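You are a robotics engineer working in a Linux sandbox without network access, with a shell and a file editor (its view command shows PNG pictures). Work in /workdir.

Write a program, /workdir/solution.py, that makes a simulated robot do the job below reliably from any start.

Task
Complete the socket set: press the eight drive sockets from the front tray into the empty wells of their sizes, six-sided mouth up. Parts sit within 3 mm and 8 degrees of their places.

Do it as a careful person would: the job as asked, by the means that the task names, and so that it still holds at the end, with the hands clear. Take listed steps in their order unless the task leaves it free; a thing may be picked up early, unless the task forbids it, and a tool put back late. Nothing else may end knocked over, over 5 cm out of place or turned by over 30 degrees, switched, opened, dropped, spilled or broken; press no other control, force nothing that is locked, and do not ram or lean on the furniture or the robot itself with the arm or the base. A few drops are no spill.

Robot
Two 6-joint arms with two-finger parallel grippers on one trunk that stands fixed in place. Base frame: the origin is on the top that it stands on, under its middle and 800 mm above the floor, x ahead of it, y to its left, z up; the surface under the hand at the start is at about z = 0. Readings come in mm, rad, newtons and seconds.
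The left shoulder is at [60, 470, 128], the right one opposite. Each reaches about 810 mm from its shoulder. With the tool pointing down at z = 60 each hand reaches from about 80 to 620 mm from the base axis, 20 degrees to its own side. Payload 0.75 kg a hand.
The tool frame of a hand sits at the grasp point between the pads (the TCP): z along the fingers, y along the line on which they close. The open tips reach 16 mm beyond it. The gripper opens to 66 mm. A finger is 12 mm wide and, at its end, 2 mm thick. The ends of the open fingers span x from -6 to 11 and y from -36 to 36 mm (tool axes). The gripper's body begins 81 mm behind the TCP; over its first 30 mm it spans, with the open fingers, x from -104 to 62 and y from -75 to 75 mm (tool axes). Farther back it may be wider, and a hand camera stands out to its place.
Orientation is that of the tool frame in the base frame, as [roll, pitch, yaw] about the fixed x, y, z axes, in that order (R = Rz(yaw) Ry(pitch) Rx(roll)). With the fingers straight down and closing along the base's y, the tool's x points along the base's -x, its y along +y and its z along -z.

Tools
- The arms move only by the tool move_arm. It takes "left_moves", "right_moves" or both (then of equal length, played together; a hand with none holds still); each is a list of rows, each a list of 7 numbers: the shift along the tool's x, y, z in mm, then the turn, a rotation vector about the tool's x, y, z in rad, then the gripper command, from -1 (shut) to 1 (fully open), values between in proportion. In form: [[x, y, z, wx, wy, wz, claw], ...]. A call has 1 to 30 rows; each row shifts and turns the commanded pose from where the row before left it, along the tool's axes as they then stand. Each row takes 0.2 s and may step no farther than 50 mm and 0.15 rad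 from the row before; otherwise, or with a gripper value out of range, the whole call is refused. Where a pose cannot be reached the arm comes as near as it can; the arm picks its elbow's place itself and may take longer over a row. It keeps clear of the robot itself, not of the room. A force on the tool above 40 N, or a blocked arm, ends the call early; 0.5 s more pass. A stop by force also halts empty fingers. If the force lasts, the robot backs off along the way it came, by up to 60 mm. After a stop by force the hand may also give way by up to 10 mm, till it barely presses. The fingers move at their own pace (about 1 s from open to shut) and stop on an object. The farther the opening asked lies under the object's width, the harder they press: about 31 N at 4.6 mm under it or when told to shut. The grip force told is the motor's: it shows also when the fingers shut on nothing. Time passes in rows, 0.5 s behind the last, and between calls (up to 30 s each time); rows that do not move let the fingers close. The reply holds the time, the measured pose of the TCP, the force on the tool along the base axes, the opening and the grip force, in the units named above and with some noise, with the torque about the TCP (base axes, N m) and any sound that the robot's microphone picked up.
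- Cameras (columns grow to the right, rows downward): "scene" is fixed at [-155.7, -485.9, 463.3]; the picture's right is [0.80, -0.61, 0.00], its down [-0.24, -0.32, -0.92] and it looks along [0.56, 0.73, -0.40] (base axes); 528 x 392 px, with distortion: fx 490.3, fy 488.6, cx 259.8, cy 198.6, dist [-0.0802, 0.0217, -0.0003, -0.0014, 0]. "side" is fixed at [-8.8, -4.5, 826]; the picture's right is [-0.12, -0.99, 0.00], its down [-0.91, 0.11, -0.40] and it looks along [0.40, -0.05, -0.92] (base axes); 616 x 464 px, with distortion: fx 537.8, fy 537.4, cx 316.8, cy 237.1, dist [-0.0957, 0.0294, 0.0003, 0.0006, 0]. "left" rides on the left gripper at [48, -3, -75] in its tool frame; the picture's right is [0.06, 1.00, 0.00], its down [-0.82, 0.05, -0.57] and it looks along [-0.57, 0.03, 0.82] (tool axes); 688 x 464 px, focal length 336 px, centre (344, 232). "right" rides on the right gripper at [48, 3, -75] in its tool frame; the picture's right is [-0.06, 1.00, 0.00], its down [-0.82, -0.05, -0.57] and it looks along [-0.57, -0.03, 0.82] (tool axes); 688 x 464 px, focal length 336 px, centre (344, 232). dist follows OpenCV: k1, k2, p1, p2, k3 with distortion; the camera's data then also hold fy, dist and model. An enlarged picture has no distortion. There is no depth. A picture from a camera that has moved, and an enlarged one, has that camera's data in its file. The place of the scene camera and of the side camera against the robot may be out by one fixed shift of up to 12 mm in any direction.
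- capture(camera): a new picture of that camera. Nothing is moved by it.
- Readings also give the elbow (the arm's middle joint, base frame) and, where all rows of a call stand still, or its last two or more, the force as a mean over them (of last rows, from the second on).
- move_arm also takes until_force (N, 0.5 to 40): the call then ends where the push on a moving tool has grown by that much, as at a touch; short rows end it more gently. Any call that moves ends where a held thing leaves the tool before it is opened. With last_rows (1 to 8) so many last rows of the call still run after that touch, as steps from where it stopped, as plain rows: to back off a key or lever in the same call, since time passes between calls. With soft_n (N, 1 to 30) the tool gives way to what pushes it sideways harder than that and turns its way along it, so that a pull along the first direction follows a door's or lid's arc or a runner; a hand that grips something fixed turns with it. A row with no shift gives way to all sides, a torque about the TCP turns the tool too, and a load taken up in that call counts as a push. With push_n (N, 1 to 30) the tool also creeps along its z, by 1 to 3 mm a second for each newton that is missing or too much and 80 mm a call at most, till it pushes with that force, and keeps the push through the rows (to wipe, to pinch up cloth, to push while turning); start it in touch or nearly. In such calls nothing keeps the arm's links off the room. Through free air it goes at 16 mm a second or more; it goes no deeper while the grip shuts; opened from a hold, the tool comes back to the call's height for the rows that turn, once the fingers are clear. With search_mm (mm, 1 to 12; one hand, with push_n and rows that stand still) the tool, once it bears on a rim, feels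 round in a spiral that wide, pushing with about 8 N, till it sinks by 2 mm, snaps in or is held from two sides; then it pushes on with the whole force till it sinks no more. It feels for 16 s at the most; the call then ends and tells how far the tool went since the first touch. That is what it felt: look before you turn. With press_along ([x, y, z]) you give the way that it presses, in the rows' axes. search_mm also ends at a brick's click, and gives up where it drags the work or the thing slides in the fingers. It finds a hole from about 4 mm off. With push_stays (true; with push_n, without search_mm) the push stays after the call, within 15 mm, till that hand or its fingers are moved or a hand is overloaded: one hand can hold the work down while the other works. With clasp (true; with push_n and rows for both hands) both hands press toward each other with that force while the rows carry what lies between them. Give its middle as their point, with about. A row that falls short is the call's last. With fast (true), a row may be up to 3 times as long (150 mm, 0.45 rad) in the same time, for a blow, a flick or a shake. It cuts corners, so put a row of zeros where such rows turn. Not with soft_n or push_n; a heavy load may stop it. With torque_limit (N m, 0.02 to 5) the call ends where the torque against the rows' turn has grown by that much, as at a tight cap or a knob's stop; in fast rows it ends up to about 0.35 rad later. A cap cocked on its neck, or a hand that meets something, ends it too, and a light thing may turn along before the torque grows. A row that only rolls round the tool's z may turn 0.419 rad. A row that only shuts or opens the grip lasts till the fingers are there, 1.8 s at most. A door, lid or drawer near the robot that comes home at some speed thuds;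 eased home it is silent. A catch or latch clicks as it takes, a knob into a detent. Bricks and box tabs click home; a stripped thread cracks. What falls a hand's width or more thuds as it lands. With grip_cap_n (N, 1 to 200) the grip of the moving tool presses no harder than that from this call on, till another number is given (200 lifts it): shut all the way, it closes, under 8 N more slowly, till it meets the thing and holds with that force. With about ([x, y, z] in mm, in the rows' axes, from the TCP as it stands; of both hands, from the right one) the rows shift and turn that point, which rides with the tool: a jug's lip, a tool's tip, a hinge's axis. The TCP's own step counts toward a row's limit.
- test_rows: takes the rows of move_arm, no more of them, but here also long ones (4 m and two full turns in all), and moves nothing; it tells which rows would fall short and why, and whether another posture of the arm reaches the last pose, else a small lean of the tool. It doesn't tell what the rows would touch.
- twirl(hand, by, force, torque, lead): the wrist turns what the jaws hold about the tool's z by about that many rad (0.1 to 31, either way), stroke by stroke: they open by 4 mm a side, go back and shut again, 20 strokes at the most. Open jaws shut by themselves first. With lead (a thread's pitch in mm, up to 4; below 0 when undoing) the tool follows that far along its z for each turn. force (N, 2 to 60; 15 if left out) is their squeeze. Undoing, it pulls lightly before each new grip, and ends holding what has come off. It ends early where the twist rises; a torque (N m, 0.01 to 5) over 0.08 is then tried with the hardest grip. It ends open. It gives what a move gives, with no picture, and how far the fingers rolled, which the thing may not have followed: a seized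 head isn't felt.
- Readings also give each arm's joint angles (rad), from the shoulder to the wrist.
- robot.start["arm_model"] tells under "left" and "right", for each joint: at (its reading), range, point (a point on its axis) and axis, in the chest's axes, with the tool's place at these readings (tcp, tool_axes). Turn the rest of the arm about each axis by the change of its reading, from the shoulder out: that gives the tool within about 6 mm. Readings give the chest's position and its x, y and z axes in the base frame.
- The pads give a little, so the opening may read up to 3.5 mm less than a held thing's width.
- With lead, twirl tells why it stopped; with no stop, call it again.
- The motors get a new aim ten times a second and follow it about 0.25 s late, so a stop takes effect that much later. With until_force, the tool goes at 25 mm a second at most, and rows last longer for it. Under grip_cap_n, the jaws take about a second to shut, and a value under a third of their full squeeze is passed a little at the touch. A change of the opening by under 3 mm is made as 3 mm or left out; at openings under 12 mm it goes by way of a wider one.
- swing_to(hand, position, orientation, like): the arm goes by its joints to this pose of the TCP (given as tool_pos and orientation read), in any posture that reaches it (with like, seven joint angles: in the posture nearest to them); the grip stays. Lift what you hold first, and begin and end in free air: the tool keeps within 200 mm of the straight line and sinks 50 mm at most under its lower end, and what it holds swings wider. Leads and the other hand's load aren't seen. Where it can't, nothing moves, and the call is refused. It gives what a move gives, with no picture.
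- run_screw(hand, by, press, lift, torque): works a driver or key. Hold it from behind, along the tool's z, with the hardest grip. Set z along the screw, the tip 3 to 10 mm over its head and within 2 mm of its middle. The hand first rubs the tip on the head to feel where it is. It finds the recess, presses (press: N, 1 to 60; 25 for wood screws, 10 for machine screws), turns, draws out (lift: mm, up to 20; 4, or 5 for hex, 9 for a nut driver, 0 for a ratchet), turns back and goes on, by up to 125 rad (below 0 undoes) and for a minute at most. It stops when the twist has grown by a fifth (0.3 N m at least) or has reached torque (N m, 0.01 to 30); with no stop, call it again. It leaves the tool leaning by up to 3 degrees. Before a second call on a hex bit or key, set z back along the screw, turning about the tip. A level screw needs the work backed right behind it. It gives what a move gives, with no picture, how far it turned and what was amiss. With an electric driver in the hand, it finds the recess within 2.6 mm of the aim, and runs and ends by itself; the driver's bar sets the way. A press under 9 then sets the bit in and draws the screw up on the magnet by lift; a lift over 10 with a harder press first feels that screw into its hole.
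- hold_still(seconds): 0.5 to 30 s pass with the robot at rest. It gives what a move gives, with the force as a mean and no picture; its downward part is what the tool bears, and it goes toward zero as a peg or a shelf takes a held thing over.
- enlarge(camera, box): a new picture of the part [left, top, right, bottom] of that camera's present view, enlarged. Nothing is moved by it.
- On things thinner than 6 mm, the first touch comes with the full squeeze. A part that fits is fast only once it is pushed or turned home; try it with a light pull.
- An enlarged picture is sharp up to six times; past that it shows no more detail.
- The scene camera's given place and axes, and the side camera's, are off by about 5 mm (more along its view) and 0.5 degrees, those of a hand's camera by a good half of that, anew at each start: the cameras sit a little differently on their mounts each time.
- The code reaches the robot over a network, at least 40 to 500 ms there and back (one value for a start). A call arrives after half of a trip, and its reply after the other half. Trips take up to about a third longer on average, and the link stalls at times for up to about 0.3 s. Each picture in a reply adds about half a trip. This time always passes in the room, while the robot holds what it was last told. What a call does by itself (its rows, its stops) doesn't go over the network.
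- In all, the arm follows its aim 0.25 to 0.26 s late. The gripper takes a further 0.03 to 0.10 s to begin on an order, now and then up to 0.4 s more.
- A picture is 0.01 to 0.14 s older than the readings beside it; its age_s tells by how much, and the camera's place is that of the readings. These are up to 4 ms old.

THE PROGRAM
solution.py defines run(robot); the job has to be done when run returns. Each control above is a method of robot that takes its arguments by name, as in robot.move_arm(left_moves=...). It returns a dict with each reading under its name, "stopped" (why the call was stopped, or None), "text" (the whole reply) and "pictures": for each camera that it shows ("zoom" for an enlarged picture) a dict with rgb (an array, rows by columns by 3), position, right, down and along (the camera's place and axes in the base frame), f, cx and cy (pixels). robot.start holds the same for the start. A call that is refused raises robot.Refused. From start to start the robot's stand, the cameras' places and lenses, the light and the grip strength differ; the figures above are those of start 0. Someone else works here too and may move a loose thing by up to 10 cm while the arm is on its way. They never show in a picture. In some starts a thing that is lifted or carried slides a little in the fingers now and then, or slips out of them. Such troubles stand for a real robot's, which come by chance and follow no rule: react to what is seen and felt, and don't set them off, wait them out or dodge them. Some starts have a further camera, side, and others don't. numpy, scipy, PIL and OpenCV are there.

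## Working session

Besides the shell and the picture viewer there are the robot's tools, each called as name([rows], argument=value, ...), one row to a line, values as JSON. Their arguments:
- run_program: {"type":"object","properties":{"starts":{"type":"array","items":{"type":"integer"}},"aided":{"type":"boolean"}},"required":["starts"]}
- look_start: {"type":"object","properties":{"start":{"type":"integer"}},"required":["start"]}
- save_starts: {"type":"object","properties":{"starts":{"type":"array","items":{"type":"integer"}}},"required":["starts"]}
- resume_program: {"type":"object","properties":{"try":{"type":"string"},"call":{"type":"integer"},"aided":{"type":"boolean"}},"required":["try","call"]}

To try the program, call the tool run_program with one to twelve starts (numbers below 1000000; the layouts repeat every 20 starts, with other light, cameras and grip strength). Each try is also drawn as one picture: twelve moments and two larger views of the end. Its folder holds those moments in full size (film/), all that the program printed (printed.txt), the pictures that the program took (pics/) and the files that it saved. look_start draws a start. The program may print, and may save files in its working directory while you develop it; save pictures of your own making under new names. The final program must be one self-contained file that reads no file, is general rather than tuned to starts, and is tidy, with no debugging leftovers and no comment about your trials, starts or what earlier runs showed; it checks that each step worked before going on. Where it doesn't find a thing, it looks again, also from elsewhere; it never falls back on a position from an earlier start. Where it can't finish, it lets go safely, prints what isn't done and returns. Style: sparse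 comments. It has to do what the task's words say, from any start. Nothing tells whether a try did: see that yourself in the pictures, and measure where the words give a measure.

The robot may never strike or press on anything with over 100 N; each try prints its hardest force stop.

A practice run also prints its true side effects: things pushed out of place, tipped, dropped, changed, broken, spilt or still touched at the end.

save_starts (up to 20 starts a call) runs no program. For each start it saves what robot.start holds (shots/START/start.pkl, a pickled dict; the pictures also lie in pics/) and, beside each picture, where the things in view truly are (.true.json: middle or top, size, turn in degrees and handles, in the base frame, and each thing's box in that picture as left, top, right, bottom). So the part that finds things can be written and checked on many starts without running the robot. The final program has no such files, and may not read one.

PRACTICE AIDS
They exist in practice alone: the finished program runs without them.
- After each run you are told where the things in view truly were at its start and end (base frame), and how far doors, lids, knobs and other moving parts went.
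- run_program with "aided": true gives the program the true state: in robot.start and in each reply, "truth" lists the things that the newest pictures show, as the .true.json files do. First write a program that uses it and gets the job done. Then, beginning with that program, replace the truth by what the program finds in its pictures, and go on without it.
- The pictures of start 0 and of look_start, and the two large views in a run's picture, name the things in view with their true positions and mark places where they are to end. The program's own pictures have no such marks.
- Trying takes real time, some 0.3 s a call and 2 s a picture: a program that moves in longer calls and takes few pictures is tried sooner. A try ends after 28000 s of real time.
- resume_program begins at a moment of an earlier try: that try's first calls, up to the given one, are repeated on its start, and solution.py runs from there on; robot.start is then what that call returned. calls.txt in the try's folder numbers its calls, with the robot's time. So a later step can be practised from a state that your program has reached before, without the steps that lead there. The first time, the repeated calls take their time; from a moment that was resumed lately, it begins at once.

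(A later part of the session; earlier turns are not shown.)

run_program(starts=[62,65,68,71,72,73,103,104,106,107,109,110])

```text
start 62: the program ran to its end; ended at 993 s after 724 calls; force stops 0; side effects: none; picture: runs/059_start62/film.png
truly, at the start (base frame, mm): three-eighths drive socket middle [261.0, 108.0, 23.0], turned -90.0 degrees; three-eighths drive socket middle [260.0, -64.0, 23.0], turned -90.0 degrees; three-eighths drive socket middle [260.0, 22.0, 23.0], turned 83.0 degrees; three-eighths drive socket middle [279.0, 151.0, 21.0], turned 83.0 degrees; three-eighths drive socket middle [260.0, -150.0, 21.0], turned 78.0 degrees; three-eighths drive socket middle [278.0, -21.0, 21.0], turned 87.0 degrees; quarter drive socket middle [279.0, 65.0, 20.0], turned 80.0 degrees; quarter drive socket middle [270.0, -116.0, 20.0], turned -9.0 degrees; small ratchet reversing lever middle [351.0, 144.0, 36.0], turned to -24.0 degrees (shut -24.0, open 24.0); small ratchet release button middle [352.0, 163.0, 36.0], slid to -0.0 (shut 0.0, open 2.0); small ratchet middle [352.0, 102.0, 30.0], turned -90.0 degrees; large ratchet reversing lever middle [419.0, 142.0, 36.0], turned to -24.0 degrees (shut -24.0, open 24.0); large ratchet release button middle [421.0, 166.0, 36.0], slid to -0.0 (shut 0.0, open 2.0); spinner handle middle [385.0, 93.0, 24.0], turned -102.0 degrees; large ratchet middle [420.0, 81.0, 28.0], turned -90.0 degrees; quarter drive socket middle [351.0, 218.0, 26.0], turned 150.0 degrees
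truly, at the end (base frame, mm): three-eighths drive socket middle [458.0, 29.0, 23.0], turned -79.0 degrees; three-eighths drive socket middle [459.0, 97.0, 23.0], turned -111.0 degrees; three-eighths drive socket middle [460.0, -56.0, 23.0], turned 104.0 degrees; three-eighths drive socket middle [461.0, 174.0, 25.0], turned 48.0 degrees; three-eighths drive socket middle [463.0, -151.0, 25.0], turned 103.0 degrees; three-eighths drive socket middle [438.0, 218.0, 25.0], turned 150.0 degrees; quarter drive socket middle [275.0, -218.0, 26.0], turned -33.0 degrees; quarter drive socket middle [228.0, 221.0, 26.0], turned 62.0 degrees; flange nut middle [260.0, 282.0, 23.0], turned -90.0 degrees; wide stud washer middle [260.0, 282.0, 19.0], turned -90.0 degrees; steel parts dish middle [270.0, -430.0, 21.0], turned -90.0 degrees; flange nut middle [371.0, 278.0, 23.0], turned -90.0 degrees; wide stud washer middle [371.0, 278.0, 19.0], turned -90.0 degrees; quarter drive socket middle [291.0, 220.0, 26.0], turned 88.0 degrees; quarter drive socket middle [274.0, 220.0, 26.0], turned 90.0 degrees; quarter drive socket middle [294.0, -218.0, 26.0], turned 154.0 degrees
truly, parts that move: small ratchet reversing lever turns from -24 (shut) to 24 (open) degrees: -24 at the start, -24 to -24 on the way, -24 at the end; small ratchet release button slides from 0 (shut) to 2 (open) mm: -0 at the start, -0 to -0 on the way, -0 at the end; large ratchet reversing lever turns from -24 (shut) to 24 (open) degrees: -24 at the start, -24 to -24 on the way, -24 at the end; large ratchet release button slides from 0 (shut) to 2 (open) mm: -0 at the start, -0 to -0 on the way, -0 at the end
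the socket of 14 x 25 mm goes back for a new grasp
all 8 sockets are seated

start 65: the program ran to its end; ended at 766 s after 534 calls; force stops 0; side effects: none; picture: runs/059_start65/film.png
truly, at the start (base frame, mm): three-eighths drive socket middle [261.0, 108.0, 23.0], turned -90.0 degrees; three-eighths drive socket middle [260.0, -64.0, 23.0], turned -90.0 degrees; three-eighths drive socket middle [260.0, 22.0, 23.0], turned 83.0 degrees; three-eighths drive socket middle [279.0, 151.0, 21.0], turned 83.0 degrees; three-eighths drive socket middle [260.0, -150.0, 21.0], turned 78.0 degrees; three-eighths drive socket middle [278.0, -21.0, 21.0], turned 87.0 degrees; quarter drive socket middle [279.0, 65.0, 20.0], turned 80.0 degrees; quarter drive socket middle [270.0, -116.0, 20.0], turned -9.0 degrees; small ratchet reversing lever middle [351.0, 144.0, 36.0], turned to -24.0 degrees (shut -24.0, open 24.0); small ratchet release button middle [352.0, 163.0, 36.0], slid to -0.0 (shut 0.0, open 2.0); small ratchet middle [352.0, 102.0, 30.0], turned -90.0 degrees; nylon pouch middle [383.0, -106.0, 28.0]; large ratchet reversing lever middle [419.0, 142.0, 36.0], turned to -24.0 degrees (shut -24.0, open 24.0); large ratchet release button middle [421.0, 166.0, 36.0], slid to -0.0 (shut 0.0, open 2.0); quarter drive socket middle [329.0, 220.0, 26.0], turned -42.0 degrees; quarter drive socket middle [310.0, 220.0, 26.0], turned 89.0 degrees
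truly, at the end (base frame, mm): three-eighths drive socket middle [458.0, 29.0, 23.0], turned -121.0 degrees; three-eighths drive socket middle [459.0, 97.0, 23.0], turned -111.0 degrees; three-eighths drive socket middle [460.0, -56.0, 23.0], turned 101.0 degrees; three-eighths drive socket middle [462.0, 175.0, 25.0], turned 47.0 degrees; three-eighths drive socket middle [463.0, -151.0, 25.0], turned 111.0 degrees; three-eighths drive socket middle [438.0, 217.0, 25.0], turned 152.0 degrees; quarter drive socket middle [275.0, -218.0, 26.0], turned 9.0 degrees; quarter drive socket middle [228.0, 220.0, 26.0], turned 53.0 degrees; flange nut middle [260.0, 282.0, 23.0], turned -90.0 degrees; wide stud washer middle [260.0, 282.0, 19.0], turned -90.0 degrees; flange nut middle [371.0, 278.0, 23.0], turned -90.0 degrees; wide stud washer middle [371.0, 278.0, 19.0], turned -90.0 degrees; steel parts dish middle [270.0, -430.0, 21.0], turned -90.0 degrees; quarter drive socket middle [292.0, -218.0, 26.0], turned 153.0 degrees; quarter drive socket middle [310.0, -218.0, 26.0], turned 87.0 degrees; quarter drive socket middle [329.0, -218.0, 26.0], turned -115.0 degrees
truly, parts that move: small ratchet reversing lever turns from -24 (shut) to 24 (open) degrees: -24 at the start, -24 to -24 on the way, -24 at the end; small ratchet release button slides from 0 (shut) to 2 (open) mm: -0 at the start, -0 to -0 on the way, -0 at the end; large ratchet reversing lever turns from -24 (shut) to 24 (open) degrees: -24 at the start, -24 to -24 on the way, -24 at the end; large ratchet release button slides from 0 (shut) to 2 (open) mm: -0 at the start, -0 to -0 on the way, -0 at the end
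all 8 sockets are seated

start 68: the program ran to its end; ended at 685 s after 552 calls; force stops 0; side effects: none; picture: runs/059_start68/film.png
truly, at the start (base frame, mm): three-eighths drive socket middle [261.0, 108.0, 23.0], turned -90.0 degrees; three-eighths drive socket middle [260.0, -64.0, 23.0], turned -90.0 degrees; three-eighths drive socket middle [260.0, 22.0, 23.0], turned 83.0 degrees; three-eighths drive socket middle [279.0, 151.0, 21.0], turned 83.0 degrees; three-eighths drive socket middle [260.0, -150.0, 21.0], turned 78.0 degrees; three-eighths drive socket middle [278.0, -21.0, 21.0], turned 87.0 degrees; quarter drive socket middle [279.0, 65.0, 20.0], turned 80.0 degrees; quarter drive socket middle [270.0, -116.0, 20.0], turned -9.0 degrees; nylon pouch middle [383.0, -106.0, 28.0]; quarter drive socket middle [310.0, -218.0, 26.0], turned 87.0 degrees; quarter drive socket middle [329.0, -218.0, 26.0], turned -115.0 degrees; quarter drive socket middle [292.0, -218.0, 26.0], turned 153.0 degrees; quarter drive socket middle [350.0, -218.0, 26.0], turned 6.0 degrees; quarter drive socket middle [259.0, -218.0, 26.0], turned -12.0 degrees; three-eighths drive socket middle [390.0, -218.0, 25.0], turned 120.0 degrees; quarter drive socket middle [244.0, -218.0, 26.0], turned 159.0 degrees
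truly, at the end (base frame, mm): three-eighths drive socket middle [458.0, 29.0, 23.0], turned -121.0 degrees; three-eighths drive socket middle [458.0, 96.0, 23.0], turned -111.0 degrees; three-eighths drive socket middle [460.0, -56.0, 23.0], turned 100.0 degrees; three-eighths drive socket middle [462.0, 174.0, 25.0], turned 52.0 degrees; three-eighths drive socket middle [462.0, -151.0, 25.0], turned 110.0 degrees; three-eighths drive socket middle [437.0, 217.0, 25.0], turned 150.0 degrees; quarter drive socket middle [274.0, -218.0, 26.0], turned 10.0 degrees; quarter drive socket middle [228.0, 221.0, 26.0], turned 60.0 degrees; flange nut middle [260.0, 282.0, 23.0], turned -90.0 degrees; wide stud washer middle [260.0, 282.0, 19.0], turned -90.0 degrees; flange nut middle [371.0, 278.0, 23.0], turned -90.0 degrees; wide stud washer middle [371.0, 278.0, 19.0], turned -90.0 degrees; steel parts dish middle [270.0, -430.0, 21.0], turned -90.0 degrees; quarter drive socket middle [291.0, 220.0, 26.0], turned 88.0 degrees; quarter drive socket middle [274.0, 220.0, 26.0], turned 90.0 degrees; quarter drive socket middle [310.0, 220.0, 26.0], turned 89.0 degrees
truly, parts that move: small ratchet release button slides from 0 (shut) to 2 (open) mm: -0 at the start, -0 to -0 on the way, -0 at the end; small ratchet reversing lever turns from -24 (shut) to 24 (open) degrees: -24 at the start, -24 to -24 on the way, -24 at the end; large ratchet release button slides from 0 (shut) to 2 (open) mm: -0 at the start, -0 to -0 on the way, -0 at the end; large ratchet reversing lever turns from -24 (shut) to 24 (open) degrees: -24 at the start, -24 to -24 on the way, -24 at the end
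all 8 sockets are seated

start 71: the program ran to its end; ended at 881 s after 563 calls; force stops 0; side effects: none; picture: runs/059_start71/film.png
truly, at the start (base frame, mm): three-eighths drive socket middle [261.0, 108.0, 23.0], turned -90.0 degrees; three-eighths drive socket middle [260.0, -64.0, 23.0], turned -90.0 degrees; three-eighths drive socket middle [260.0, 22.0, 23.0], turned 83.0 degrees; three-eighths drive socket middle [279.0, 151.0, 21.0], turned 83.0 degrees; three-eighths drive socket middle [260.0, -150.0, 21.0], turned 78.0 degrees; three-eighths drive socket middle [278.0, -21.0, 21.0], turned 87.0 degrees; quarter drive socket middle [279.0, 65.0, 20.0], turned 80.0 degrees; quarter drive socket middle [270.0, -116.0, 20.0], turned -9.0 degrees; small ratchet reversing lever middle [351.0, 144.0, 36.0], turned to -24.0 degrees (shut -24.0, open 24.0); small ratchet release button middle [352.0, 163.0, 36.0], slid to -0.0 (shut 0.0, open 2.0); small ratchet middle [352.0, 102.0, 30.0], turned -90.0 degrees; nylon pouch middle [383.0, -106.0, 28.0]; quarter drive socket middle [329.0, 220.0, 26.0], turned -42.0 degrees; quarter drive socket middle [310.0, 220.0, 26.0], turned 89.0 degrees; large ratchet reversing lever middle [419.0, 142.0, 36.0], turned to -24.0 degrees (shut -24.0, open 24.0); quarter drive socket middle [351.0, 218.0, 26.0], turned 150.0 degrees
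truly, at the end (base frame, mm): three-eighths drive socket middle [458.0, 29.0, 23.0], turned -120.0 degrees; three-eighths drive socket middle [458.0, 97.0, 23.0], turned -115.0 degrees; three-eighths drive socket middle [460.0, -56.0, 23.0], turned 169.0 degrees; three-eighths drive socket middle [461.0, 175.0, 25.0], turned 47.0 degrees; three-eighths drive socket middle [463.0, -151.0, 25.0], turned 104.0 degrees; three-eighths drive socket middle [438.0, 217.0, 25.0], turned 151.0 degrees; quarter drive socket middle [275.0, -217.0, 26.0], turned 9.0 degrees; quarter drive socket middle [228.0, 220.0, 26.0], turned 56.0 degrees; flange nut middle [260.0, 282.0, 23.0], turned -90.0 degrees; wide stud washer middle [260.0, 282.0, 19.0], turned -90.0 degrees; flange nut middle [371.0, 278.0, 23.0], turned -90.0 degrees; steel parts dish middle [270.0, -430.0, 21.0], turned -90.0 degrees; wide stud washer middle [371.0, 278.0, 19.0], turned -90.0 degrees; quarter drive socket middle [292.0, -218.0, 26.0], turned 153.0 degrees; quarter drive socket middle [310.0, -218.0, 26.0], turned 87.0 degrees; quarter drive socket middle [329.0, -218.0, 26.0], turned -115.0 degrees
truly, parts that move: small ratchet reversing lever turns from -24 (shut) to 24 (open) degrees: -24 at the start, -24 to -24 on the way, -24 at the end; small ratchet release button slides from 0 (shut) to 2 (open) mm: -0 at the start, -0 to -0 on the way, -0 at the end; large ratchet reversing lever turns from -24 (shut) to 24 (open) degrees: -24 at the start, -24 to -24 on the way, -24 at the end; large ratchet release button slides from 0 (shut) to 2 (open) mm: -0 at the start, -0 to -0 on the way, -0 at the end
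a move fell short: stopped in row 11 (right hand): the held thing left the tool; the commanded pose is now the measured one
all 8 sockets are seated

start 72: the program ran to its end; ended at 862 s after 586 calls; force stops 0; side effects: none; picture: runs/059_start72/film.png
truly, at the start (base frame, mm): three-eighths drive socket middle [261.0, 108.0, 23.0], turned -90.0 degrees; three-eighths drive socket middle [260.0, -64.0, 23.0], turned -90.0 degrees; three-eighths drive socket middle [260.0, 22.0, 23.0], turned 83.0 degrees; three-eighths drive socket middle [279.0, 151.0, 21.0], turned 83.0 degrees; three-eighths drive socket middle [260.0, -150.0, 21.0], turned 78.0 degrees; three-eighths drive socket middle [278.0, -21.0, 21.0], turned 87.0 degrees; quarter drive socket middle [279.0, 65.0, 20.0], turned 80.0 degrees; quarter drive socket middle [270.0, -116.0, 20.0], turned -9.0 degrees; nylon pouch middle [383.0, -106.0, 28.0]; quarter drive socket middle [329.0, -218.0, 26.0], turned -115.0 degrees; quarter drive socket middle [350.0, -218.0, 26.0], turned 6.0 degrees; quarter drive socket middle [310.0, -218.0, 26.0], turned 87.0 degrees; quarter drive socket middle [292.0, -218.0, 26.0], turned 153.0 degrees; three-eighths drive socket middle [390.0, -218.0, 25.0], turned 120.0 degrees; quarter drive socket middle [259.0, -218.0, 26.0], turned -12.0 degrees; bit clip middle [404.0, -13.0, 22.0], turned -90.0 degrees
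truly, at the end (base frame, mm): three-eighths drive socket middle [458.0, 30.0, 23.0], turned -121.0 degrees; three-eighths drive socket middle [458.0, 96.0, 23.0], turned -112.0 degrees; three-eighths drive socket middle [460.0, -56.0, 23.0], turned 104.0 degrees; three-eighths drive socket middle [461.0, 175.0, 25.0], turned 46.0 degrees; three-eighths drive socket middle [463.0, -152.0, 25.0], turned 111.0 degrees; three-eighths drive socket middle [437.0, 217.0, 25.0], turned 150.0 degrees; quarter drive socket middle [275.0, -218.0, 26.0], turned 7.0 degrees; quarter drive socket middle [228.0, 221.0, 26.0], turned 60.0 degrees; flange nut middle [260.0, 282.0, 23.0], turned -90.0 degrees; wide stud washer middle [260.0, 282.0, 19.0], turned -90.0 degrees; flange nut middle [371.0, 278.0, 23.0], turned -90.0 degrees; wide stud washer middle [371.0, 278.0, 19.0], turned -90.0 degrees; steel parts dish middle [270.0, -430.0, 21.0], turned -90.0 degrees; quarter drive socket middle [291.0, 220.0, 26.0], turned 88.0 degrees; quarter drive socket middle [274.0, 220.0, 26.0], turned 90.0 degrees; quarter drive socket middle [293.0, -218.0, 26.0], turned 152.0 degrees
truly, parts that move: small ratchet reversing lever turns from -24 (shut) to 24 (open) degrees: -24 at the start, -24 to -24 on the way, -24 at the end; small ratchet release button slides from 0 (shut) to 2 (open) mm: -0 at the start, -0 to -0 on the way, -0 at the end; large ratchet release button slides from 0 (shut) to 2 (open) mm: -0 at the start, -0 to -0 on the way, -0 at the end; large ratchet reversing lever turns from -24 (shut) to 24 (open) degrees: -24 at the start, -24 to -24 on the way, -24 at the end
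all 8 sockets are seated

start 73: the program ran to its end; ended at 655 s after 529 calls; force stops 0; side effects: none; picture: runs/059_start73/film.png
truly, at the start (base frame, mm): three-eighths drive socket middle [261.0, 108.0, 23.0], turned -90.0 degrees; three-eighths drive socket middle [260.0, -64.0, 23.0], turned -90.0 degrees; three-eighths drive socket middle [260.0, 22.0, 23.0], turned 83.0 degrees; three-eighths drive socket middle [279.0, 151.0, 21.0], turned 83.0 degrees; three-eighths drive socket middle [260.0, -150.0, 21.0], turned 78.0 degrees; three-eighths drive socket middle [278.0, -21.0, 21.0], turned 87.0 degrees; quarter drive socket middle [279.0, 65.0, 20.0], turned 80.0 degrees; quarter drive socket middle [270.0, -116.0, 20.0], turned -9.0 degrees; small ratchet release button middle [352.0, 163.0, 36.0], slid to -0.0 (shut 0.0, open 2.0); quarter drive socket middle [351.0, 218.0, 26.0], turned 150.0 degrees; small ratchet reversing lever middle [351.0, 144.0, 36.0], turned to -24.0 degrees (shut -24.0, open 24.0); nylon pouch middle [383.0, -106.0, 28.0]; three-eighths drive socket middle [378.0, 219.0, 25.0], turned -111.0 degrees; quarter drive socket middle [329.0, 220.0, 26.0], turned -42.0 degrees; large ratchet release button middle [421.0, 166.0, 36.0], slid to -0.0 (shut 0.0, open 2.0); three-eighths drive socket middle [398.0, 218.0, 25.0], turned 164.0 degrees
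truly, at the end (base frame, mm): three-eighths drive socket middle [458.0, 30.0, 23.0], turned -124.0 degrees; three-eighths drive socket middle [459.0, 96.0, 23.0], turned -110.0 degrees; three-eighths drive socket middle [460.0, -56.0, 23.0], turned 103.0 degrees; three-eighths drive socket middle [462.0, 175.0, 25.0], turned 53.0 degrees; three-eighths drive socket middle [463.0, -151.0, 25.0], turned 110.0 degrees; three-eighths drive socket middle [437.0, 217.0, 25.0], turned 150.0 degrees; quarter drive socket middle [275.0, -218.0, 26.0], turned 10.0 degrees; quarter drive socket middle [228.0, 220.0, 26.0], turned 61.0 degrees; flange nut middle [260.0, 282.0, 23.0], turned -90.0 degrees; wide stud washer middle [260.0, 282.0, 19.0], turned -90.0 degrees; flange nut middle [371.0, 278.0, 23.0], turned -90.0 degrees; steel parts dish middle [270.0, -430.0, 21.0], turned -90.0 degrees; wide stud washer middle [371.0, 278.0, 19.0], turned -90.0 degrees; quarter drive socket middle [291.0, 220.0, 26.0], turned 88.0 degrees; quarter drive socket middle [274.0, 220.0, 26.0], turned 90.0 degrees; quarter drive socket middle [310.0, 220.0, 26.0], turned 89.0 degrees
truly, parts that move: small ratchet release button slides from 0 (shut) to 2 (open) mm: -0 at the start, -0 to -0 on the way, -0 at the end; small ratchet reversing lever turns from -24 (shut) to 24 (open) degrees: -24 at the start, -24 to -24 on the way, -24 at the end; large ratchet release button slides from 0 (shut) to 2 (open) mm: -0 at the start, -0 to -0 on the way, -0 at the end; large ratchet reversing lever turns from -24 (shut) to 24 (open) degrees: -24 at the start, -24 to -24 on the way, -24 at the end
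all 8 sockets are seated

start 103: the program ran to its end; ended at 737 s after 575 calls; force stops 0; side effects: none; picture: runs/059_start103/film.png
truly, at the start (base frame, mm): three-eighths drive socket middle [311.0, 108.0, 23.0], turned -90.0 degrees; three-eighths drive socket middle [310.0, -64.0, 23.0], turned -90.0 degrees; three-eighths drive socket middle [310.0, 22.0, 23.0], turned 83.0 degrees; three-eighths drive socket middle [329.0, 151.0, 21.0], turned 83.0 degrees; three-eighths drive socket middle [310.0, -150.0, 21.0], turned 78.0 degrees; three-eighths drive socket middle [328.0, -21.0, 21.0], turned 87.0 degrees; quarter drive socket middle [329.0, 65.0, 20.0], turned 80.0 degrees; quarter drive socket middle [320.0, -116.0, 20.0], turned -9.0 degrees; small ratchet release button middle [402.0, 163.0, 36.0], slid to -0.0 (shut 0.0, open 2.0); small ratchet reversing lever middle [401.0, 144.0, 36.0], turned to -24.0 degrees (shut -24.0, open 24.0); quarter drive socket middle [360.0, 220.0, 26.0], turned 89.0 degrees; quarter drive socket middle [379.0, 220.0, 26.0], turned -42.0 degrees; quarter drive socket middle [341.0, 220.0, 26.0], turned 88.0 degrees; quarter drive socket middle [401.0, 218.0, 26.0], turned 150.0 degrees; quarter drive socket middle [324.0, 220.0, 26.0], turned 90.0 degrees; quarter drive socket middle [307.0, 220.0, 26.0], turned -105.0 degrees
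truly, at the end (base frame, mm): three-eighths drive socket middle [507.0, 30.0, 23.0], turned -74.0 degrees; three-eighths drive socket middle [508.0, 97.0, 23.0], turned -119.0 degrees; three-eighths drive socket middle [509.0, -56.0, 23.0], turned 113.0 degrees; three-eighths drive socket middle [512.0, 175.0, 25.0], turned 41.0 degrees; three-eighths drive socket middle [513.0, -151.0, 25.0], turned 119.0 degrees; three-eighths drive socket middle [488.0, 217.0, 25.0], turned 148.0 degrees; quarter drive socket middle [325.0, -218.0, 26.0], turned 11.0 degrees; quarter drive socket middle [278.0, 221.0, 26.0], turned 58.0 degrees; flange nut middle [310.0, 282.0, 23.0], turned -90.0 degrees; wide stud washer middle [310.0, 282.0, 19.0], turned -90.0 degrees; steel parts dish middle [320.0, -430.0, 21.0], turned -90.0 degrees; quarter drive socket middle [279.0, -218.0, 26.0], turned -173.0 degrees; quarter drive socket middle [294.0, -218.0, 26.0], turned 159.0 degrees; quarter drive socket middle [264.0, -218.0, 26.0], turned -21.0 degrees; quarter drive socket middle [309.0, -218.0, 26.0], turned -12.0 degrees; quarter drive socket middle [292.0, 220.0, 26.0], turned 36.0 degrees
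truly, parts that move: small ratchet release button slides from 0 (shut) to 2 (open) mm: -0 at the start, -0 to -0 on the way, -0 at the end; small ratchet reversing lever turns from -24 (shut) to 24 (open) degrees: -24 at the start, -24 to -24 on the way, -24 at the end; large ratchet release button slides from 0 (shut) to 2 (open) mm: -0 at the start, -0 to -0 on the way, -0 at the end; large ratchet reversing lever turns from -24 (shut) to 24 (open) degrees: -24 at the start, -24 to -24 on the way, -24 at the end
all 8 sockets are seated

start 104: the program ran to its end; ended at 1021 s after 760 calls; force stops 0; side effects: none; picture: runs/059_start104/film.png
truly, at the start (base frame, mm): three-eighths drive socket middle [261.0, 58.0, 23.0], turned -90.0 degrees; three-eighths drive socket middle [260.0, -114.0, 23.0], turned -90.0 degrees; three-eighths drive socket middle [260.0, -28.0, 23.0], turned 83.0 degrees; three-eighths drive socket middle [279.0, 101.0, 21.0], turned 83.0 degrees; three-eighths drive socket middle [260.0, -200.0, 21.0], turned 78.0 degrees; three-eighths drive socket middle [278.0, -71.0, 21.0], turned 87.0 degrees; quarter drive socket middle [279.0, 15.0, 20.0], turned 80.0 degrees; quarter drive socket middle [270.0, -166.0, 20.0], turned -9.0 degrees; small ratchet reversing lever middle [351.0, 94.0, 36.0], turned to -24.0 degrees (shut -24.0, open 24.0); small ratchet middle [352.0, 52.0, 30.0], turned -90.0 degrees; small ratchet release button middle [352.0, 113.0, 36.0], slid to -0.0 (shut 0.0, open 2.0); large ratchet reversing lever middle [419.0, 92.0, 36.0], turned to -24.0 degrees (shut -24.0, open 24.0); nylon pouch middle [383.0, -156.0, 28.0]; spinner handle middle [385.0, 43.0, 24.0], turned -102.0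 degrees; large ratchet middle [420.0, 31.0, 28.0], turned -90.0 degrees; quarter drive socket middle [350.0, -268.0, 26.0], turned 6.0 degrees
truly, at the end (base frame, mm): three-eighths drive socket middle [458.0, -20.0, 23.0], turned -112.0 degrees; three-eighths drive socket middle [459.0, 47.0, 23.0], turned -109.0 degrees; three-eighths drive socket middle [459.0, -107.0, 23.0], turned 108.0 degrees; three-eighths drive socket middle [461.0, 125.0, 25.0], turned 52.0 degrees; three-eighths drive socket middle [463.0, -201.0, 25.0], turned 120.0 degrees; three-eighths drive socket middle [438.0, 167.0, 25.0], turned 153.0 degrees; quarter drive socket middle [275.0, -268.0, 26.0], turned 12.0 degrees; quarter drive socket middle [228.0, 170.0, 26.0], turned 67.0 degrees; quarter drive socket middle [293.0, -268.0, 26.0], turned 153.0 degrees; quarter drive socket middle [259.0, -268.0, 26.0], turned -12.0 degrees; quarter drive socket middle [244.0, -268.0, 26.0], turned 159.0 degrees; quarter drive socket middle [310.0, -268.0, 26.0], turned 87.0 degrees; quarter drive socket middle [229.0, -268.0, 26.0], turned -173.0 degrees; quarter drive socket middle [329.0, -268.0, 26.0], turned -115.0 degrees; quarter drive socket middle [214.0, -268.0, 26.0], turned -21.0 degrees; quarter drive socket middle [350.0, -268.0, 26.0], turned 6.0 degrees
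truly, parts that move: small ratchet reversing lever turns from -24 (shut) to 24 (open) degrees: -24 at the start, -24 to -24 on the way, -24 at the end; small ratchet release button slides from 0 (shut) to 2 (open) mm: -0 at the start, -0 to -0 on the way, -0 at the end; large ratchet reversing lever turns from -24 (shut) to 24 (open) degrees: -24 at the start, -24 to -24 on the way, -24 at the end; large ratchet release button slides from 0 (shut) to 2 (open) mm: -0 at the start, -0 to -0 on the way, -0 at the end
the socket of 28 x 30 mm goes back for a new grasp
the socket of 11 x 25 mm goes back for a new grasp
all 8 sockets are seated

start 106: the program ran to its end; ended at 836 s after 628 calls; force stops 0; side effects: none; picture: runs/059_start106/film.png
truly, at the start (base frame, mm): three-eighths drive socket middle [311.0, 108.0, 23.0], turned -90.0 degrees; three-eighths drive socket middle [310.0, -64.0, 23.0], turned -90.0 degrees; three-eighths drive socket middle [310.0, 22.0, 23.0], turned 83.0 degrees; three-eighths drive socket middle [329.0, 151.0, 21.0], turned 83.0 degrees; three-eighths drive socket middle [310.0, -150.0, 21.0], turned 78.0 degrees; three-eighths drive socket middle [328.0, -21.0, 21.0], turned 87.0 degrees; quarter drive socket middle [329.0, 65.0, 20.0], turned 80.0 degrees; quarter drive socket middle [320.0, -116.0, 20.0], turned -9.0 degrees; small ratchet reversing lever middle [401.0, 144.0, 36.0], turned to -24.0 degrees (shut -24.0, open 24.0); small ratchet release button middle [402.0, 163.0, 36.0], slid to -0.0 (shut 0.0, open 2.0); small ratchet middle [402.0, 102.0, 30.0], turned -90.0 degrees; quarter drive socket middle [309.0, -218.0, 26.0], turned -12.0 degrees; quarter drive socket middle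 [342.0, -218.0, 26.0], turned 153.0 degrees; quarter drive socket middle [294.0, -218.0, 26.0], turned 159.0 degrees; quarter drive socket middle [360.0, -218.0, 26.0], turned 87.0 degrees; quarter drive socket middle [279.0, -218.0, 26.0], turned -173.0 degrees
truly, at the end (base frame, mm): three-eighths drive socket middle [508.0, 30.0, 23.0], turned -114.0 degrees; three-eighths drive socket middle [509.0, 98.0, 23.0], turned -119.0 degrees; three-eighths drive socket middle [510.0, -56.0, 23.0], turned 103.0 degrees; three-eighths drive socket middle [512.0, 175.0, 25.0], turned -2.0 degrees; three-eighths drive socket middle [513.0, -151.0, 25.0], turned 118.0 degrees; three-eighths drive socket middle [488.0, 217.0, 25.0], turned 149.0 degrees; quarter drive socket middle [325.0, -217.0, 26.0], turned 15.0 degrees; quarter drive socket middle [279.0, 221.0, 26.0], turned 54.0 degrees; flange nut middle [310.0, 282.0, 23.0], turned -90.0 degrees; wide stud washer middle [310.0, 282.0, 19.0], turned -90.0 degrees; quarter drive socket middle [294.0, -218.0, 26.0], turned 159.0 degrees; steel parts dish middle [320.0, -430.0, 21.0], turned -90.0 degrees; quarter drive socket middle [279.0, -218.0, 26.0], turned -173.0 degrees; quarter drive socket middle [309.0, -218.0, 26.0], turned -12.0 degrees; quarter drive socket middle [292.0, 220.0, 26.0], turned 36.0 degrees; quarter drive socket middle [264.0, -218.0, 26.0], turned -21.0 degrees
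truly, parts that move: small ratchet reversing lever turns from -24 (shut) to 24 (open) degrees: -24 at the start, -24 to -24 on the way, -24 at the end; small ratchet release button slides from 0 (shut) to 2 (open) mm: -0 at the start, -0 to -0 on the way, -0 at the end; large ratchet release button slides from 0 (shut) to 2 (open) mm: -0 at the start, -0 to -0 on the way, -0 at the end; large ratchet reversing lever turns from -24 (shut) to 24 (open) degrees: -24 at the start, -24 to -24 on the way, -24 at the end
a move fell short: stopped in row 11 (left hand): the held thing left the tool; the commanded pose is now the measured one
a move fell short: stopped in row 7 (left hand): the held thing left the tool; the commanded pose is now the measured one
all 8 sockets are seated

start 107: the program ran to its end; ended at 1282 s after 892 calls; force stops 0; side effects: none; picture: runs/059_start107/film.png
truly, at the start (base frame, mm): three-eighths drive socket middle [261.0, 58.0, 23.0], turned -90.0 degrees; three-eighths drive socket middle [260.0, -114.0, 23.0], turned -90.0 degrees; three-eighths drive socket middle [260.0, -28.0, 23.0], turned 83.0 degrees; three-eighths drive socket middle [279.0, 101.0, 21.0], turned 83.0 degrees; three-eighths drive socket middle [260.0, -200.0, 21.0], turned 78.0 degrees; three-eighths drive socket middle [278.0, -71.0, 21.0], turned 87.0 degrees; quarter drive socket middle [279.0, 15.0, 20.0], turned 80.0 degrees; quarter drive socket middle [270.0, -166.0, 20.0], turned -9.0 degrees; nylon pouch middle [383.0, -156.0, 28.0]; quarter drive socket middle [350.0, -268.0, 26.0], turned 6.0 degrees; three-eighths drive socket middle [390.0, -268.0, 25.0], turned 120.0 degrees; small ratchet release button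 middle [352.0, 113.0, 36.0], slid to -0.0 (shut 0.0, open 2.0); quarter drive socket middle [329.0, -268.0, 26.0], turned -115.0 degrees; small ratchet reversing lever middle [351.0, 94.0, 36.0], turned to -24.0 degrees (shut -24.0, open 24.0); three-eighths drive socket middle [412.0, -268.0, 25.0], turned -112.0 degrees; quarter drive socket middle [310.0, -268.0, 26.0], turned 87.0 degrees
truly, at the end (base frame, mm): three-eighths drive socket middle [458.0, -19.0, 23.0], turned -10.0 degrees; three-eighths drive socket middle [459.0, 46.0, 23.0], turned -108.0 degrees; three-eighths drive socket middle [460.0, -106.0, 23.0], turned 105.0 degrees; three-eighths drive socket middle [461.0, 125.0, 25.0], turned 56.0 degrees; three-eighths drive socket middle [463.0, -201.0, 25.0], turned 119.0 degrees; three-eighths drive socket middle [438.0, 167.0, 25.0], turned 154.0 degrees; quarter drive socket middle [275.0, -268.0, 26.0], turned 15.0 degrees; quarter drive socket middle [228.0, 170.0, 26.0], turned 29.0 degrees; quarter drive socket middle [291.0, -268.0, 26.0], turned 152.0 degrees; quarter drive socket middle [311.0, -268.0, 26.0], turned 87.0 degrees; quarter drive socket middle [259.0, -268.0, 26.0], turned -12.0 degrees; quarter drive socket middle [244.0, -268.0, 26.0], turned 159.0 degrees; quarter drive socket middle [329.0, -268.0, 26.0], turned -115.0 degrees; quarter drive socket middle [229.0, -268.0, 26.0], turned -173.0 degrees; quarter drive socket middle [350.0, -268.0, 26.0], turned 6.0 degrees; quarter drive socket middle [214.0, -268.0, 26.0], turned -21.0 degrees
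truly, parts that move: small ratchet release button slides from 0 (shut) to 2 (open) mm: -0 at the start, -0 to -0 on the way, -0 at the end; small ratchet reversing lever turns from -24 (shut) to 24 (open) degrees: -24 at the start, -24 to -24 on the way, -24 at the end; large ratchet release button slides from 0 (shut) to 2 (open) mm: -0 at the start, -0 to -0 on the way, -0 at the end; large ratchet reversing lever turns from -24 (shut) to 24 (open) degrees: -24 at the start, -24 to -24 on the way, -24 at the end
the socket of 25 x 31 mm is not where it was
the socket of 28 x 30 mm is not where it was
the socket of 11 x 25 mm goes back for a new grasp
a move fell short: stopped in row 10 (right hand): the held thing left the tool; the commanded pose is now the measured one
no lying socket was found in the tray
all 8 sockets are seated

start 109: the program ran to its end; ended at 894 s after 544 calls; force stops 0; side effects: none; picture: runs/059_start109/film.png
truly, at the start (base frame, mm): three-eighths drive socket middle [311.0, 108.0, 23.0], turned -90.0 degrees; three-eighths drive socket middle [310.0, -64.0, 23.0], turned -90.0 degrees; three-eighths drive socket middle [310.0, 22.0, 23.0], turned 83.0 degrees; three-eighths drive socket middle [329.0, 151.0, 21.0], turned 83.0 degrees; three-eighths drive socket middle [310.0, -150.0, 21.0], turned 78.0 degrees; three-eighths drive socket middle [328.0, -21.0, 21.0], turned 87.0 degrees; quarter drive socket middle [329.0, 65.0, 20.0], turned 80.0 degrees; quarter drive socket middle [320.0, -116.0, 20.0], turned -9.0 degrees; small ratchet reversing lever middle [401.0, 144.0, 36.0], turned to -24.0 degrees (shut -24.0, open 24.0); small ratchet release button middle [402.0, 163.0, 36.0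], slid to -0.0 (shut 0.0, open 2.0); small ratchet middle [402.0, 102.0, 30.0], turned -90.0 degrees; quarter drive socket middle [309.0, -218.0, 26.0], turned -12.0 degrees; quarter drive socket middle [294.0, -218.0, 26.0], turned 159.0 degrees; quarter drive socket middle [307.0, 220.0, 26.0], turned -105.0 degrees; quarter drive socket middle [324.0, 220.0, 26.0], turned 90.0 degrees; quarter drive socket middle [342.0, -218.0, 26.0], turned 153.0 degrees
truly, at the end (base frame, mm): three-eighths drive socket middle [508.0, 29.0, 23.0], turned -77.0 degrees; three-eighths drive socket middle [509.0, 96.0, 23.0], turned -120.0 degrees; three-eighths drive socket middle [509.0, -57.0, 23.0], turned 112.0 degrees; three-eighths drive socket middle [512.0, 175.0, 25.0], turned 40.0 degrees; three-eighths drive socket middle [513.0, -151.0, 25.0], turned 124.0 degrees; three-eighths drive socket middle [487.0, 217.0, 25.0], turned 150.0 degrees; quarter drive socket middle [325.0, -218.0, 26.0], turned 17.0 degrees; quarter drive socket middle [279.0, 220.0, 26.0], turned 50.0 degrees; flange nut middle [310.0, 282.0, 23.0], turned -90.0 degrees; wide stud washer middle [310.0, 282.0, 19.0], turned -90.0 degrees; steel parts dish middle [320.0, -430.0, 21.0], turned -90.0 degrees; quarter drive socket middle [279.0, -218.0, 26.0], turned -173.0 degrees; quarter drive socket middle [294.0, -218.0, 26.0], turned 159.0 degrees; quarter drive socket middle [292.0, 220.0, 26.0], turned 36.0 degrees; quarter drive socket middle [264.0, 220.0, 26.0], turned 98.0 degrees; quarter drive socket middle [307.0, 220.0, 26.0], turned -105.0 degrees
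truly, parts that move: small ratchet reversing lever turns from -24 (shut) to 24 (open) degrees: -24 at the start, -24 to -24 on the way, -24 at the end; small ratchet release button slides from 0 (shut) to 2 (open) mm: -0 at the start, -0 to -0 on the way, -0 at the end; large ratchet release button slides from 0 (shut) to 2 (open) mm: -0 at the start, -0 to -0 on the way, -0 at the end; large ratchet reversing lever turns from -24 (shut) to 24 (open) degrees: -24 at the start, -24 to -24 on the way, -24 at the end
all 8 sockets are seated

start 110: the program ran to its end; ended at 848 s after 646 calls; force stops 0; side effects: none; picture: runs/059_start110/film.png
truly, at the start (base frame, mm): three-eighths drive socket middle [261.0, 58.0, 23.0], turned -90.0 degrees; three-eighths drive socket middle [260.0, -114.0, 23.0], turned -90.0 degrees; three-eighths drive socket middle [260.0, -28.0, 23.0], turned 83.0 degrees; three-eighths drive socket middle [279.0, 101.0, 21.0], turned 83.0 degrees; three-eighths drive socket middle [260.0, -200.0, 21.0], turned 78.0 degrees; three-eighths drive socket middle [278.0, -71.0, 21.0], turned 87.0 degrees; quarter drive socket middle [279.0, 15.0, 20.0], turned 80.0 degrees; quarter drive socket middle [270.0, -166.0, 20.0], turned -9.0 degrees; small ratchet reversing lever middle [351.0, 94.0, 36.0], turned to -24.0 degrees (shut -24.0, open 24.0); small ratchet middle [352.0, 52.0, 30.0], turned -90.0 degrees; small ratchet release button middle [352.0, 113.0, 36.0], slid to -0.0 (shut 0.0, open 2.0); large ratchet reversing lever middle [419.0, 92.0, 36.0], turned to -24.0 degrees (shut -24.0, open 24.0); nylon pouch middle [383.0, -156.0, 28.0]; spinner handle middle [385.0, 43.0, 24.0], turned -102.0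 degrees; large ratchet middle [420.0, 31.0, 28.0], turned -90.0 degrees; quarter drive socket middle [350.0, -268.0, 26.0], turned 6.0 degrees
truly, at the end (base frame, mm): three-eighths drive socket middle [458.0, -20.0, 23.0], turned -68.0 degrees; three-eighths drive socket middle [459.0, 47.0, 23.0], turned -100.0 degrees; three-eighths drive socket middle [460.0, -106.0, 23.0], turned 59.0 degrees; three-eighths drive socket middle [462.0, 124.0, 25.0], turned 53.0 degrees; three-eighths drive socket middle [463.0, -201.0, 25.0], turned 121.0 degrees; three-eighths drive socket middle [437.0, 167.0, 25.0], turned 150.0 degrees; quarter drive socket middle [275.0, -268.0, 26.0], turned 13.0 degrees; quarter drive socket middle [228.0, 170.0, 26.0], turned 69.0 degrees; quarter drive socket middle [293.0, -268.0, 26.0], turned 153.0 degrees; quarter drive socket middle [310.0, -268.0, 26.0], turned 87.0 degrees; quarter drive socket middle [259.0, -268.0, 26.0], turned -12.0 degrees; quarter drive socket middle [244.0, -268.0, 26.0], turned 159.0 degrees; quarter drive socket middle [329.0, -268.0, 26.0], turned -115.0 degrees; quarter drive socket middle [229.0, -268.0, 26.0], turned -173.0 degrees; quarter drive socket middle [350.0, -268.0, 26.0], turned 6.0 degrees; quarter drive socket middle [214.0, -268.0, 26.0], turned -21.0 degrees
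truly, parts that move: small ratchet reversing lever turns from -24 (shut) to 24 (open) degrees: -24 at the start, -24 to -24 on the way, -24 at the end; small ratchet release button slides from 0 (shut) to 2 (open) mm: -0 at the start, -0 to -0 on the way, -0 at the end; large ratchet reversing lever turns from -24 (shut) to 24 (open) degrees: -24 at the start, -24 to -24 on the way, -24 at the end; large ratchet release button slides from 0 (shut) to 2 (open) mm: -0 at the start, -0 to -0 on the way, -0 at the end
a move fell short: stopped in row 7 (right hand): the held thing left the tool; the commanded pose is now the measured one
the socket of 11 x 25 mm goes back for a new grasp
all 8 sockets are seated
```

```bash
cd /workdir; ls; cat dev/final.sh; grep -h "dipped\|ALIGN" runs/059*/trace.txt | head -80
```

```text
__pycache__
dev
pics
runs
shots
solution.py
src
start0
v
cat src/*.py | grep -v '^ *\(TRACE\|KEEP\)(' | python -c "
import sys
sys.stdout.write(sys.stdin.read().rstrip() + '\n')" > ${1:-solution.py}
  ALIGN [np.float64(0.5), None, np.float64(-0.1)] None call 193
  ALIGN [np.float64(-0.1), np.float64(-0.1), np.float64(-0.1), np.float64(-0.1)] None call 251
  ALIGN [np.float64(0.2), np.float64(0.0), np.float64(-0.1)] None call 316
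  ALIGN [np.float64(-0.3), np.float64(-0.0), np.float64(-0.1)] None call 366
  ALIGN [np.float64(0.7), np.float64(0.1), np.float64(-0.0), None] None call 415
  ALIGN [np.float64(0.1), np.float64(0.0), np.float64(0.0), np.float64(-0.2), np.float64(0.0)] None call 471
  ALIGN [np.float64(0.2), np.float64(-0.1), np.float64(-0.1)] None call 523
  ALIGN [np.float64(-0.5), np.float64(-0.1), np.float64(-0.3)] None call 573
  ALIGN [np.float64(-0.1), np.float64(0.0), np.float64(-0.1), None] None call 178
  ALIGN [np.float64(-0.0), np.float64(0.0), np.float64(-0.0)] None call 226
  ALIGN [np.float64(0.5), np.float64(-0.2), np.float64(-0.0)] None call 274
  ALIGN [np.float64(0.1), np.float64(-0.0), np.float64(-0.7), np.float64(-0.2), np.float64(0.0)] None call 375
  ALIGN [np.float64(0.5), np.float64(0.2), np.float64(0.2)] None call 424
  ALIGN [np.float64(-0.4), np.float64(0.1), np.float64(-0.0)] None call 598
  ALIGN [np.float64(0.3), np.float64(-0.1), np.float64(-0.1), np.float64(-0.1)] None call 704
  ALIGN [np.float64(-0.0), np.float64(-0.1), np.float64(0.4)] None call 758
  ALIGN [np.float64(0.5), np.float64(-0.4), np.float64(-0.2)] None call 188
  ALIGN [np.float64(0.9), np.float64(-0.1), np.float64(-0.1), np.float64(-0.1)] None call 239
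  ALIGN [np.float64(-0.1), np.float64(-0.3), None] None call 324
  ALIGN [np.float64(-0.1), np.float64(-0.2), np.float64(-0.1), np.float64(-0.1), np.float64(-0.1)] None call 383
  ALIGN [np.float64(-0.6), np.float64(0.0), None] None call 433
  ALIGN [np.float64(-0.0), np.float64(0.0), np.float64(-0.1), None] None call 482
  ALIGN [np.float64(0.2), np.float64(0.1), np.float64(-0.1)] None call 565
  ALIGN [np.float64(-0.1), np.float64(0.0), np.float64(-0.1)] None call 626
  ALIGN [np.float64(-0.4), np.float64(0.1), np.float64(0.1)] None call 186
  ALIGN [np.float64(-0.4), np.float64(0.2), np.float64(0.0)] None call 262
  ALIGN [np.float64(0.4), np.float64(0.2), np.float64(-1.9), None, np.float64(0.1)] None call 339
   dipped [ 0.27 -0.3  -0.04] [-3.6 -3.6  8.3] shift [-1.86  0.01  0.  ] call 351
  ALIGN [np.float64(0.2), np.float64(0.1), np.float64(0.7), None, np.float64(-0.4)] None call 359
  ALIGN [np.float64(0.1), np.float64(0.0), np.float64(-0.0), None] None call 431
  ALIGN [np.float64(0.3), np.float64(0.0), np.float64(-0.0)] None call 495
  ALIGN [np.float64(-0.4), np.float64(-0.0), np.float64(1.7), np.float64(0.1)] None call 603
  ALIGN [np.float64(0.7), np.float64(-0.1), np.float64(0.3)] None call 655
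  ALIGN [np.float64(-0.1), np.float64(0.1), None] None call 890
  ALIGN [np.float64(0.7), np.float64(-0.0), np.float64(0.1)] None call 183
  ALIGN [np.float64(0.2), np.float64(-0.1), np.float64(-0.1), np.float64(-0.2)] None call 231
  ALIGN [np.float64(0.4), np.float64(-0.0), np.float64(0.0)] None call 283
  ALIGN [np.float64(0.0), np.float64(0.0), np.float64(0.1)] None call 334
  ALIGN [np.float64(0.0), np.float64(0.1), np.float64(0.0), None] None call 385
  ALIGN [np.float64(0.0), np.float64(-0.1), np.float64(-0.1), np.float64(-0.2), np.float64(0.0)] None call 432
  ALIGN [np.float64(0.3), np.float64(-0.1), np.float64(-0.0)] None call 481
  ALIGN [np.float64(-0.2), np.float64(0.0), np.float64(0.5)] None call 542
  ALIGN [np.float64(0.5), np.float64(0.1), np.float64(0.0)] None call 185
  ALIGN [np.float64(-0.2), np.float64(0.0), np.float64(-0.1), None] None call 240
  ALIGN [np.float64(0.5), np.float64(-0.2), np.float64(-0.0)] None call 292
  ALIGN [np.float64(0.4), np.float64(-0.1), np.float64(0.3)] None call 345
  ALIGN [np.float64(0.2), np.float64(0.0), np.float64(-1.3), np.float64(-0.1), np.float64(0.0)] None call 440
  ALIGN [np.float64(-0.1), np.float64(0.0), np.float64(0.6)] None call 499
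  ALIGN [np.float64(-0.2), np.float64(-0.0), np.float64(-0.0), np.float64(-0.0)] None call 597
  ALIGN [np.float64(0.0), None, np.float64(-0.0)] None call 644
  ALIGN [np.float64(0.9), np.float64(0.3), np.float64(0.2)] None call 170
  ALIGN [np.float64(-0.7), np.float64(-0.0), np.float64(-0.0), np.float64(-0.1)] None call 221
  ALIGN [np.float64(0.4), np.float64(0.0), np.float64(-0.1)] None call 271
  ALIGN [np.float64(0.7), np.float64(0.1), np.float64(0.1)] None call 351
  ALIGN [np.float64(0.6), np.float64(-0.0), np.float64(-0.1), None] None call 410
  ALIGN [np.float64(-0.5), None, np.float64(0.7)] None call 615
  ALIGN [np.float64(-0.7), np.float64(0.0), np.float64(0.6)] None call 675
  ALIGN [np.float64(0.5), np.float64(0.1), np.float64(-1.7), np.float64(0.0), np.float64(0.1)] None call 722
  ALIGN [np.float64(0.9), np.float64(0.1), None] None call 176
  ALIGN [np.float64(0.4), np.float64(0.1), np.float64(0.0), None] None call 227
  ALIGN [np.float64(0.6), np.float64(0.1), np.float64(1.1), np.float64(-0.0)] None call 279
  ALIGN [np.float64(0.1), np.float64(-0.0), np.float64(-0.0)] None call 331
  ALIGN [np.float64(0.4), np.float64(-0.1), np.float64(-0.0)] None call 376
  ALIGN [np.float64(-0.2), np.float64(-0.1), np.float64(-0.1), np.float64(-0.4), np.float64(0.1)] None call 424
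  ALIGN [np.float64(-0.9), np.float64(-0.3), np.float64(-0.2)] None call 474
  ALIGN [np.float64(-0.5), np.float64(-0.0), np.float64(-0.1)] None call 532
  ALIGN [np.float64(0.5), np.float64(0.1), np.float64(0.0)] None call 173
  ALIGN [np.float64(0.4), np.float64(-0.1), None] None call 232
  ALIGN [np.float64(0.6), np.float64(-0.1), np.float64(0.0)] None call 281
  ALIGN [np.float64(-0.2), np.float64(0.1), np.float64(-0.0), None] None call 330
  ALIGN [np.float64(-0.1), np.float64(-0.1), np.float64(-0.1), np.float64(-0.2)] None call 375
  ALIGN [np.float64(0.3), np.float64(-0.1), np.float64(-0.1), np.float64(-0.2), np.float64(-0.0)] None call 424
  ALIGN [np.float64(-0.4), np.float64(0.1), np.float64(-0.1)] None call 490
  ALIGN [np.float64(-0.1), np.float64(0.1), np.float64(0.1)] None call 550
  ALIGN [np.float64(0.2), np.float64(0.0), np.float64(0.0)] None call 179
  ALIGN [np.float64(0.8), np.float64(0.0), None] None call 228
  ALIGN [np.float64(0.5), np.float64(0.1), np.float64(-0.1)] None call 276
  ALIGN [np.float64(0.1), np.float64(0.0), np.float64(-0.0), None] None call 335
  ALIGN [np.float64(0.4), np.float64(0.0), np.float64(-0.0), np.float64(-0.0)] None call 383
  ALIGN [np.float64(-0.0), np.float64(0.0), np.float64(0.0), np.float64(-0.1), np.float64(0.0)] None call 430
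```

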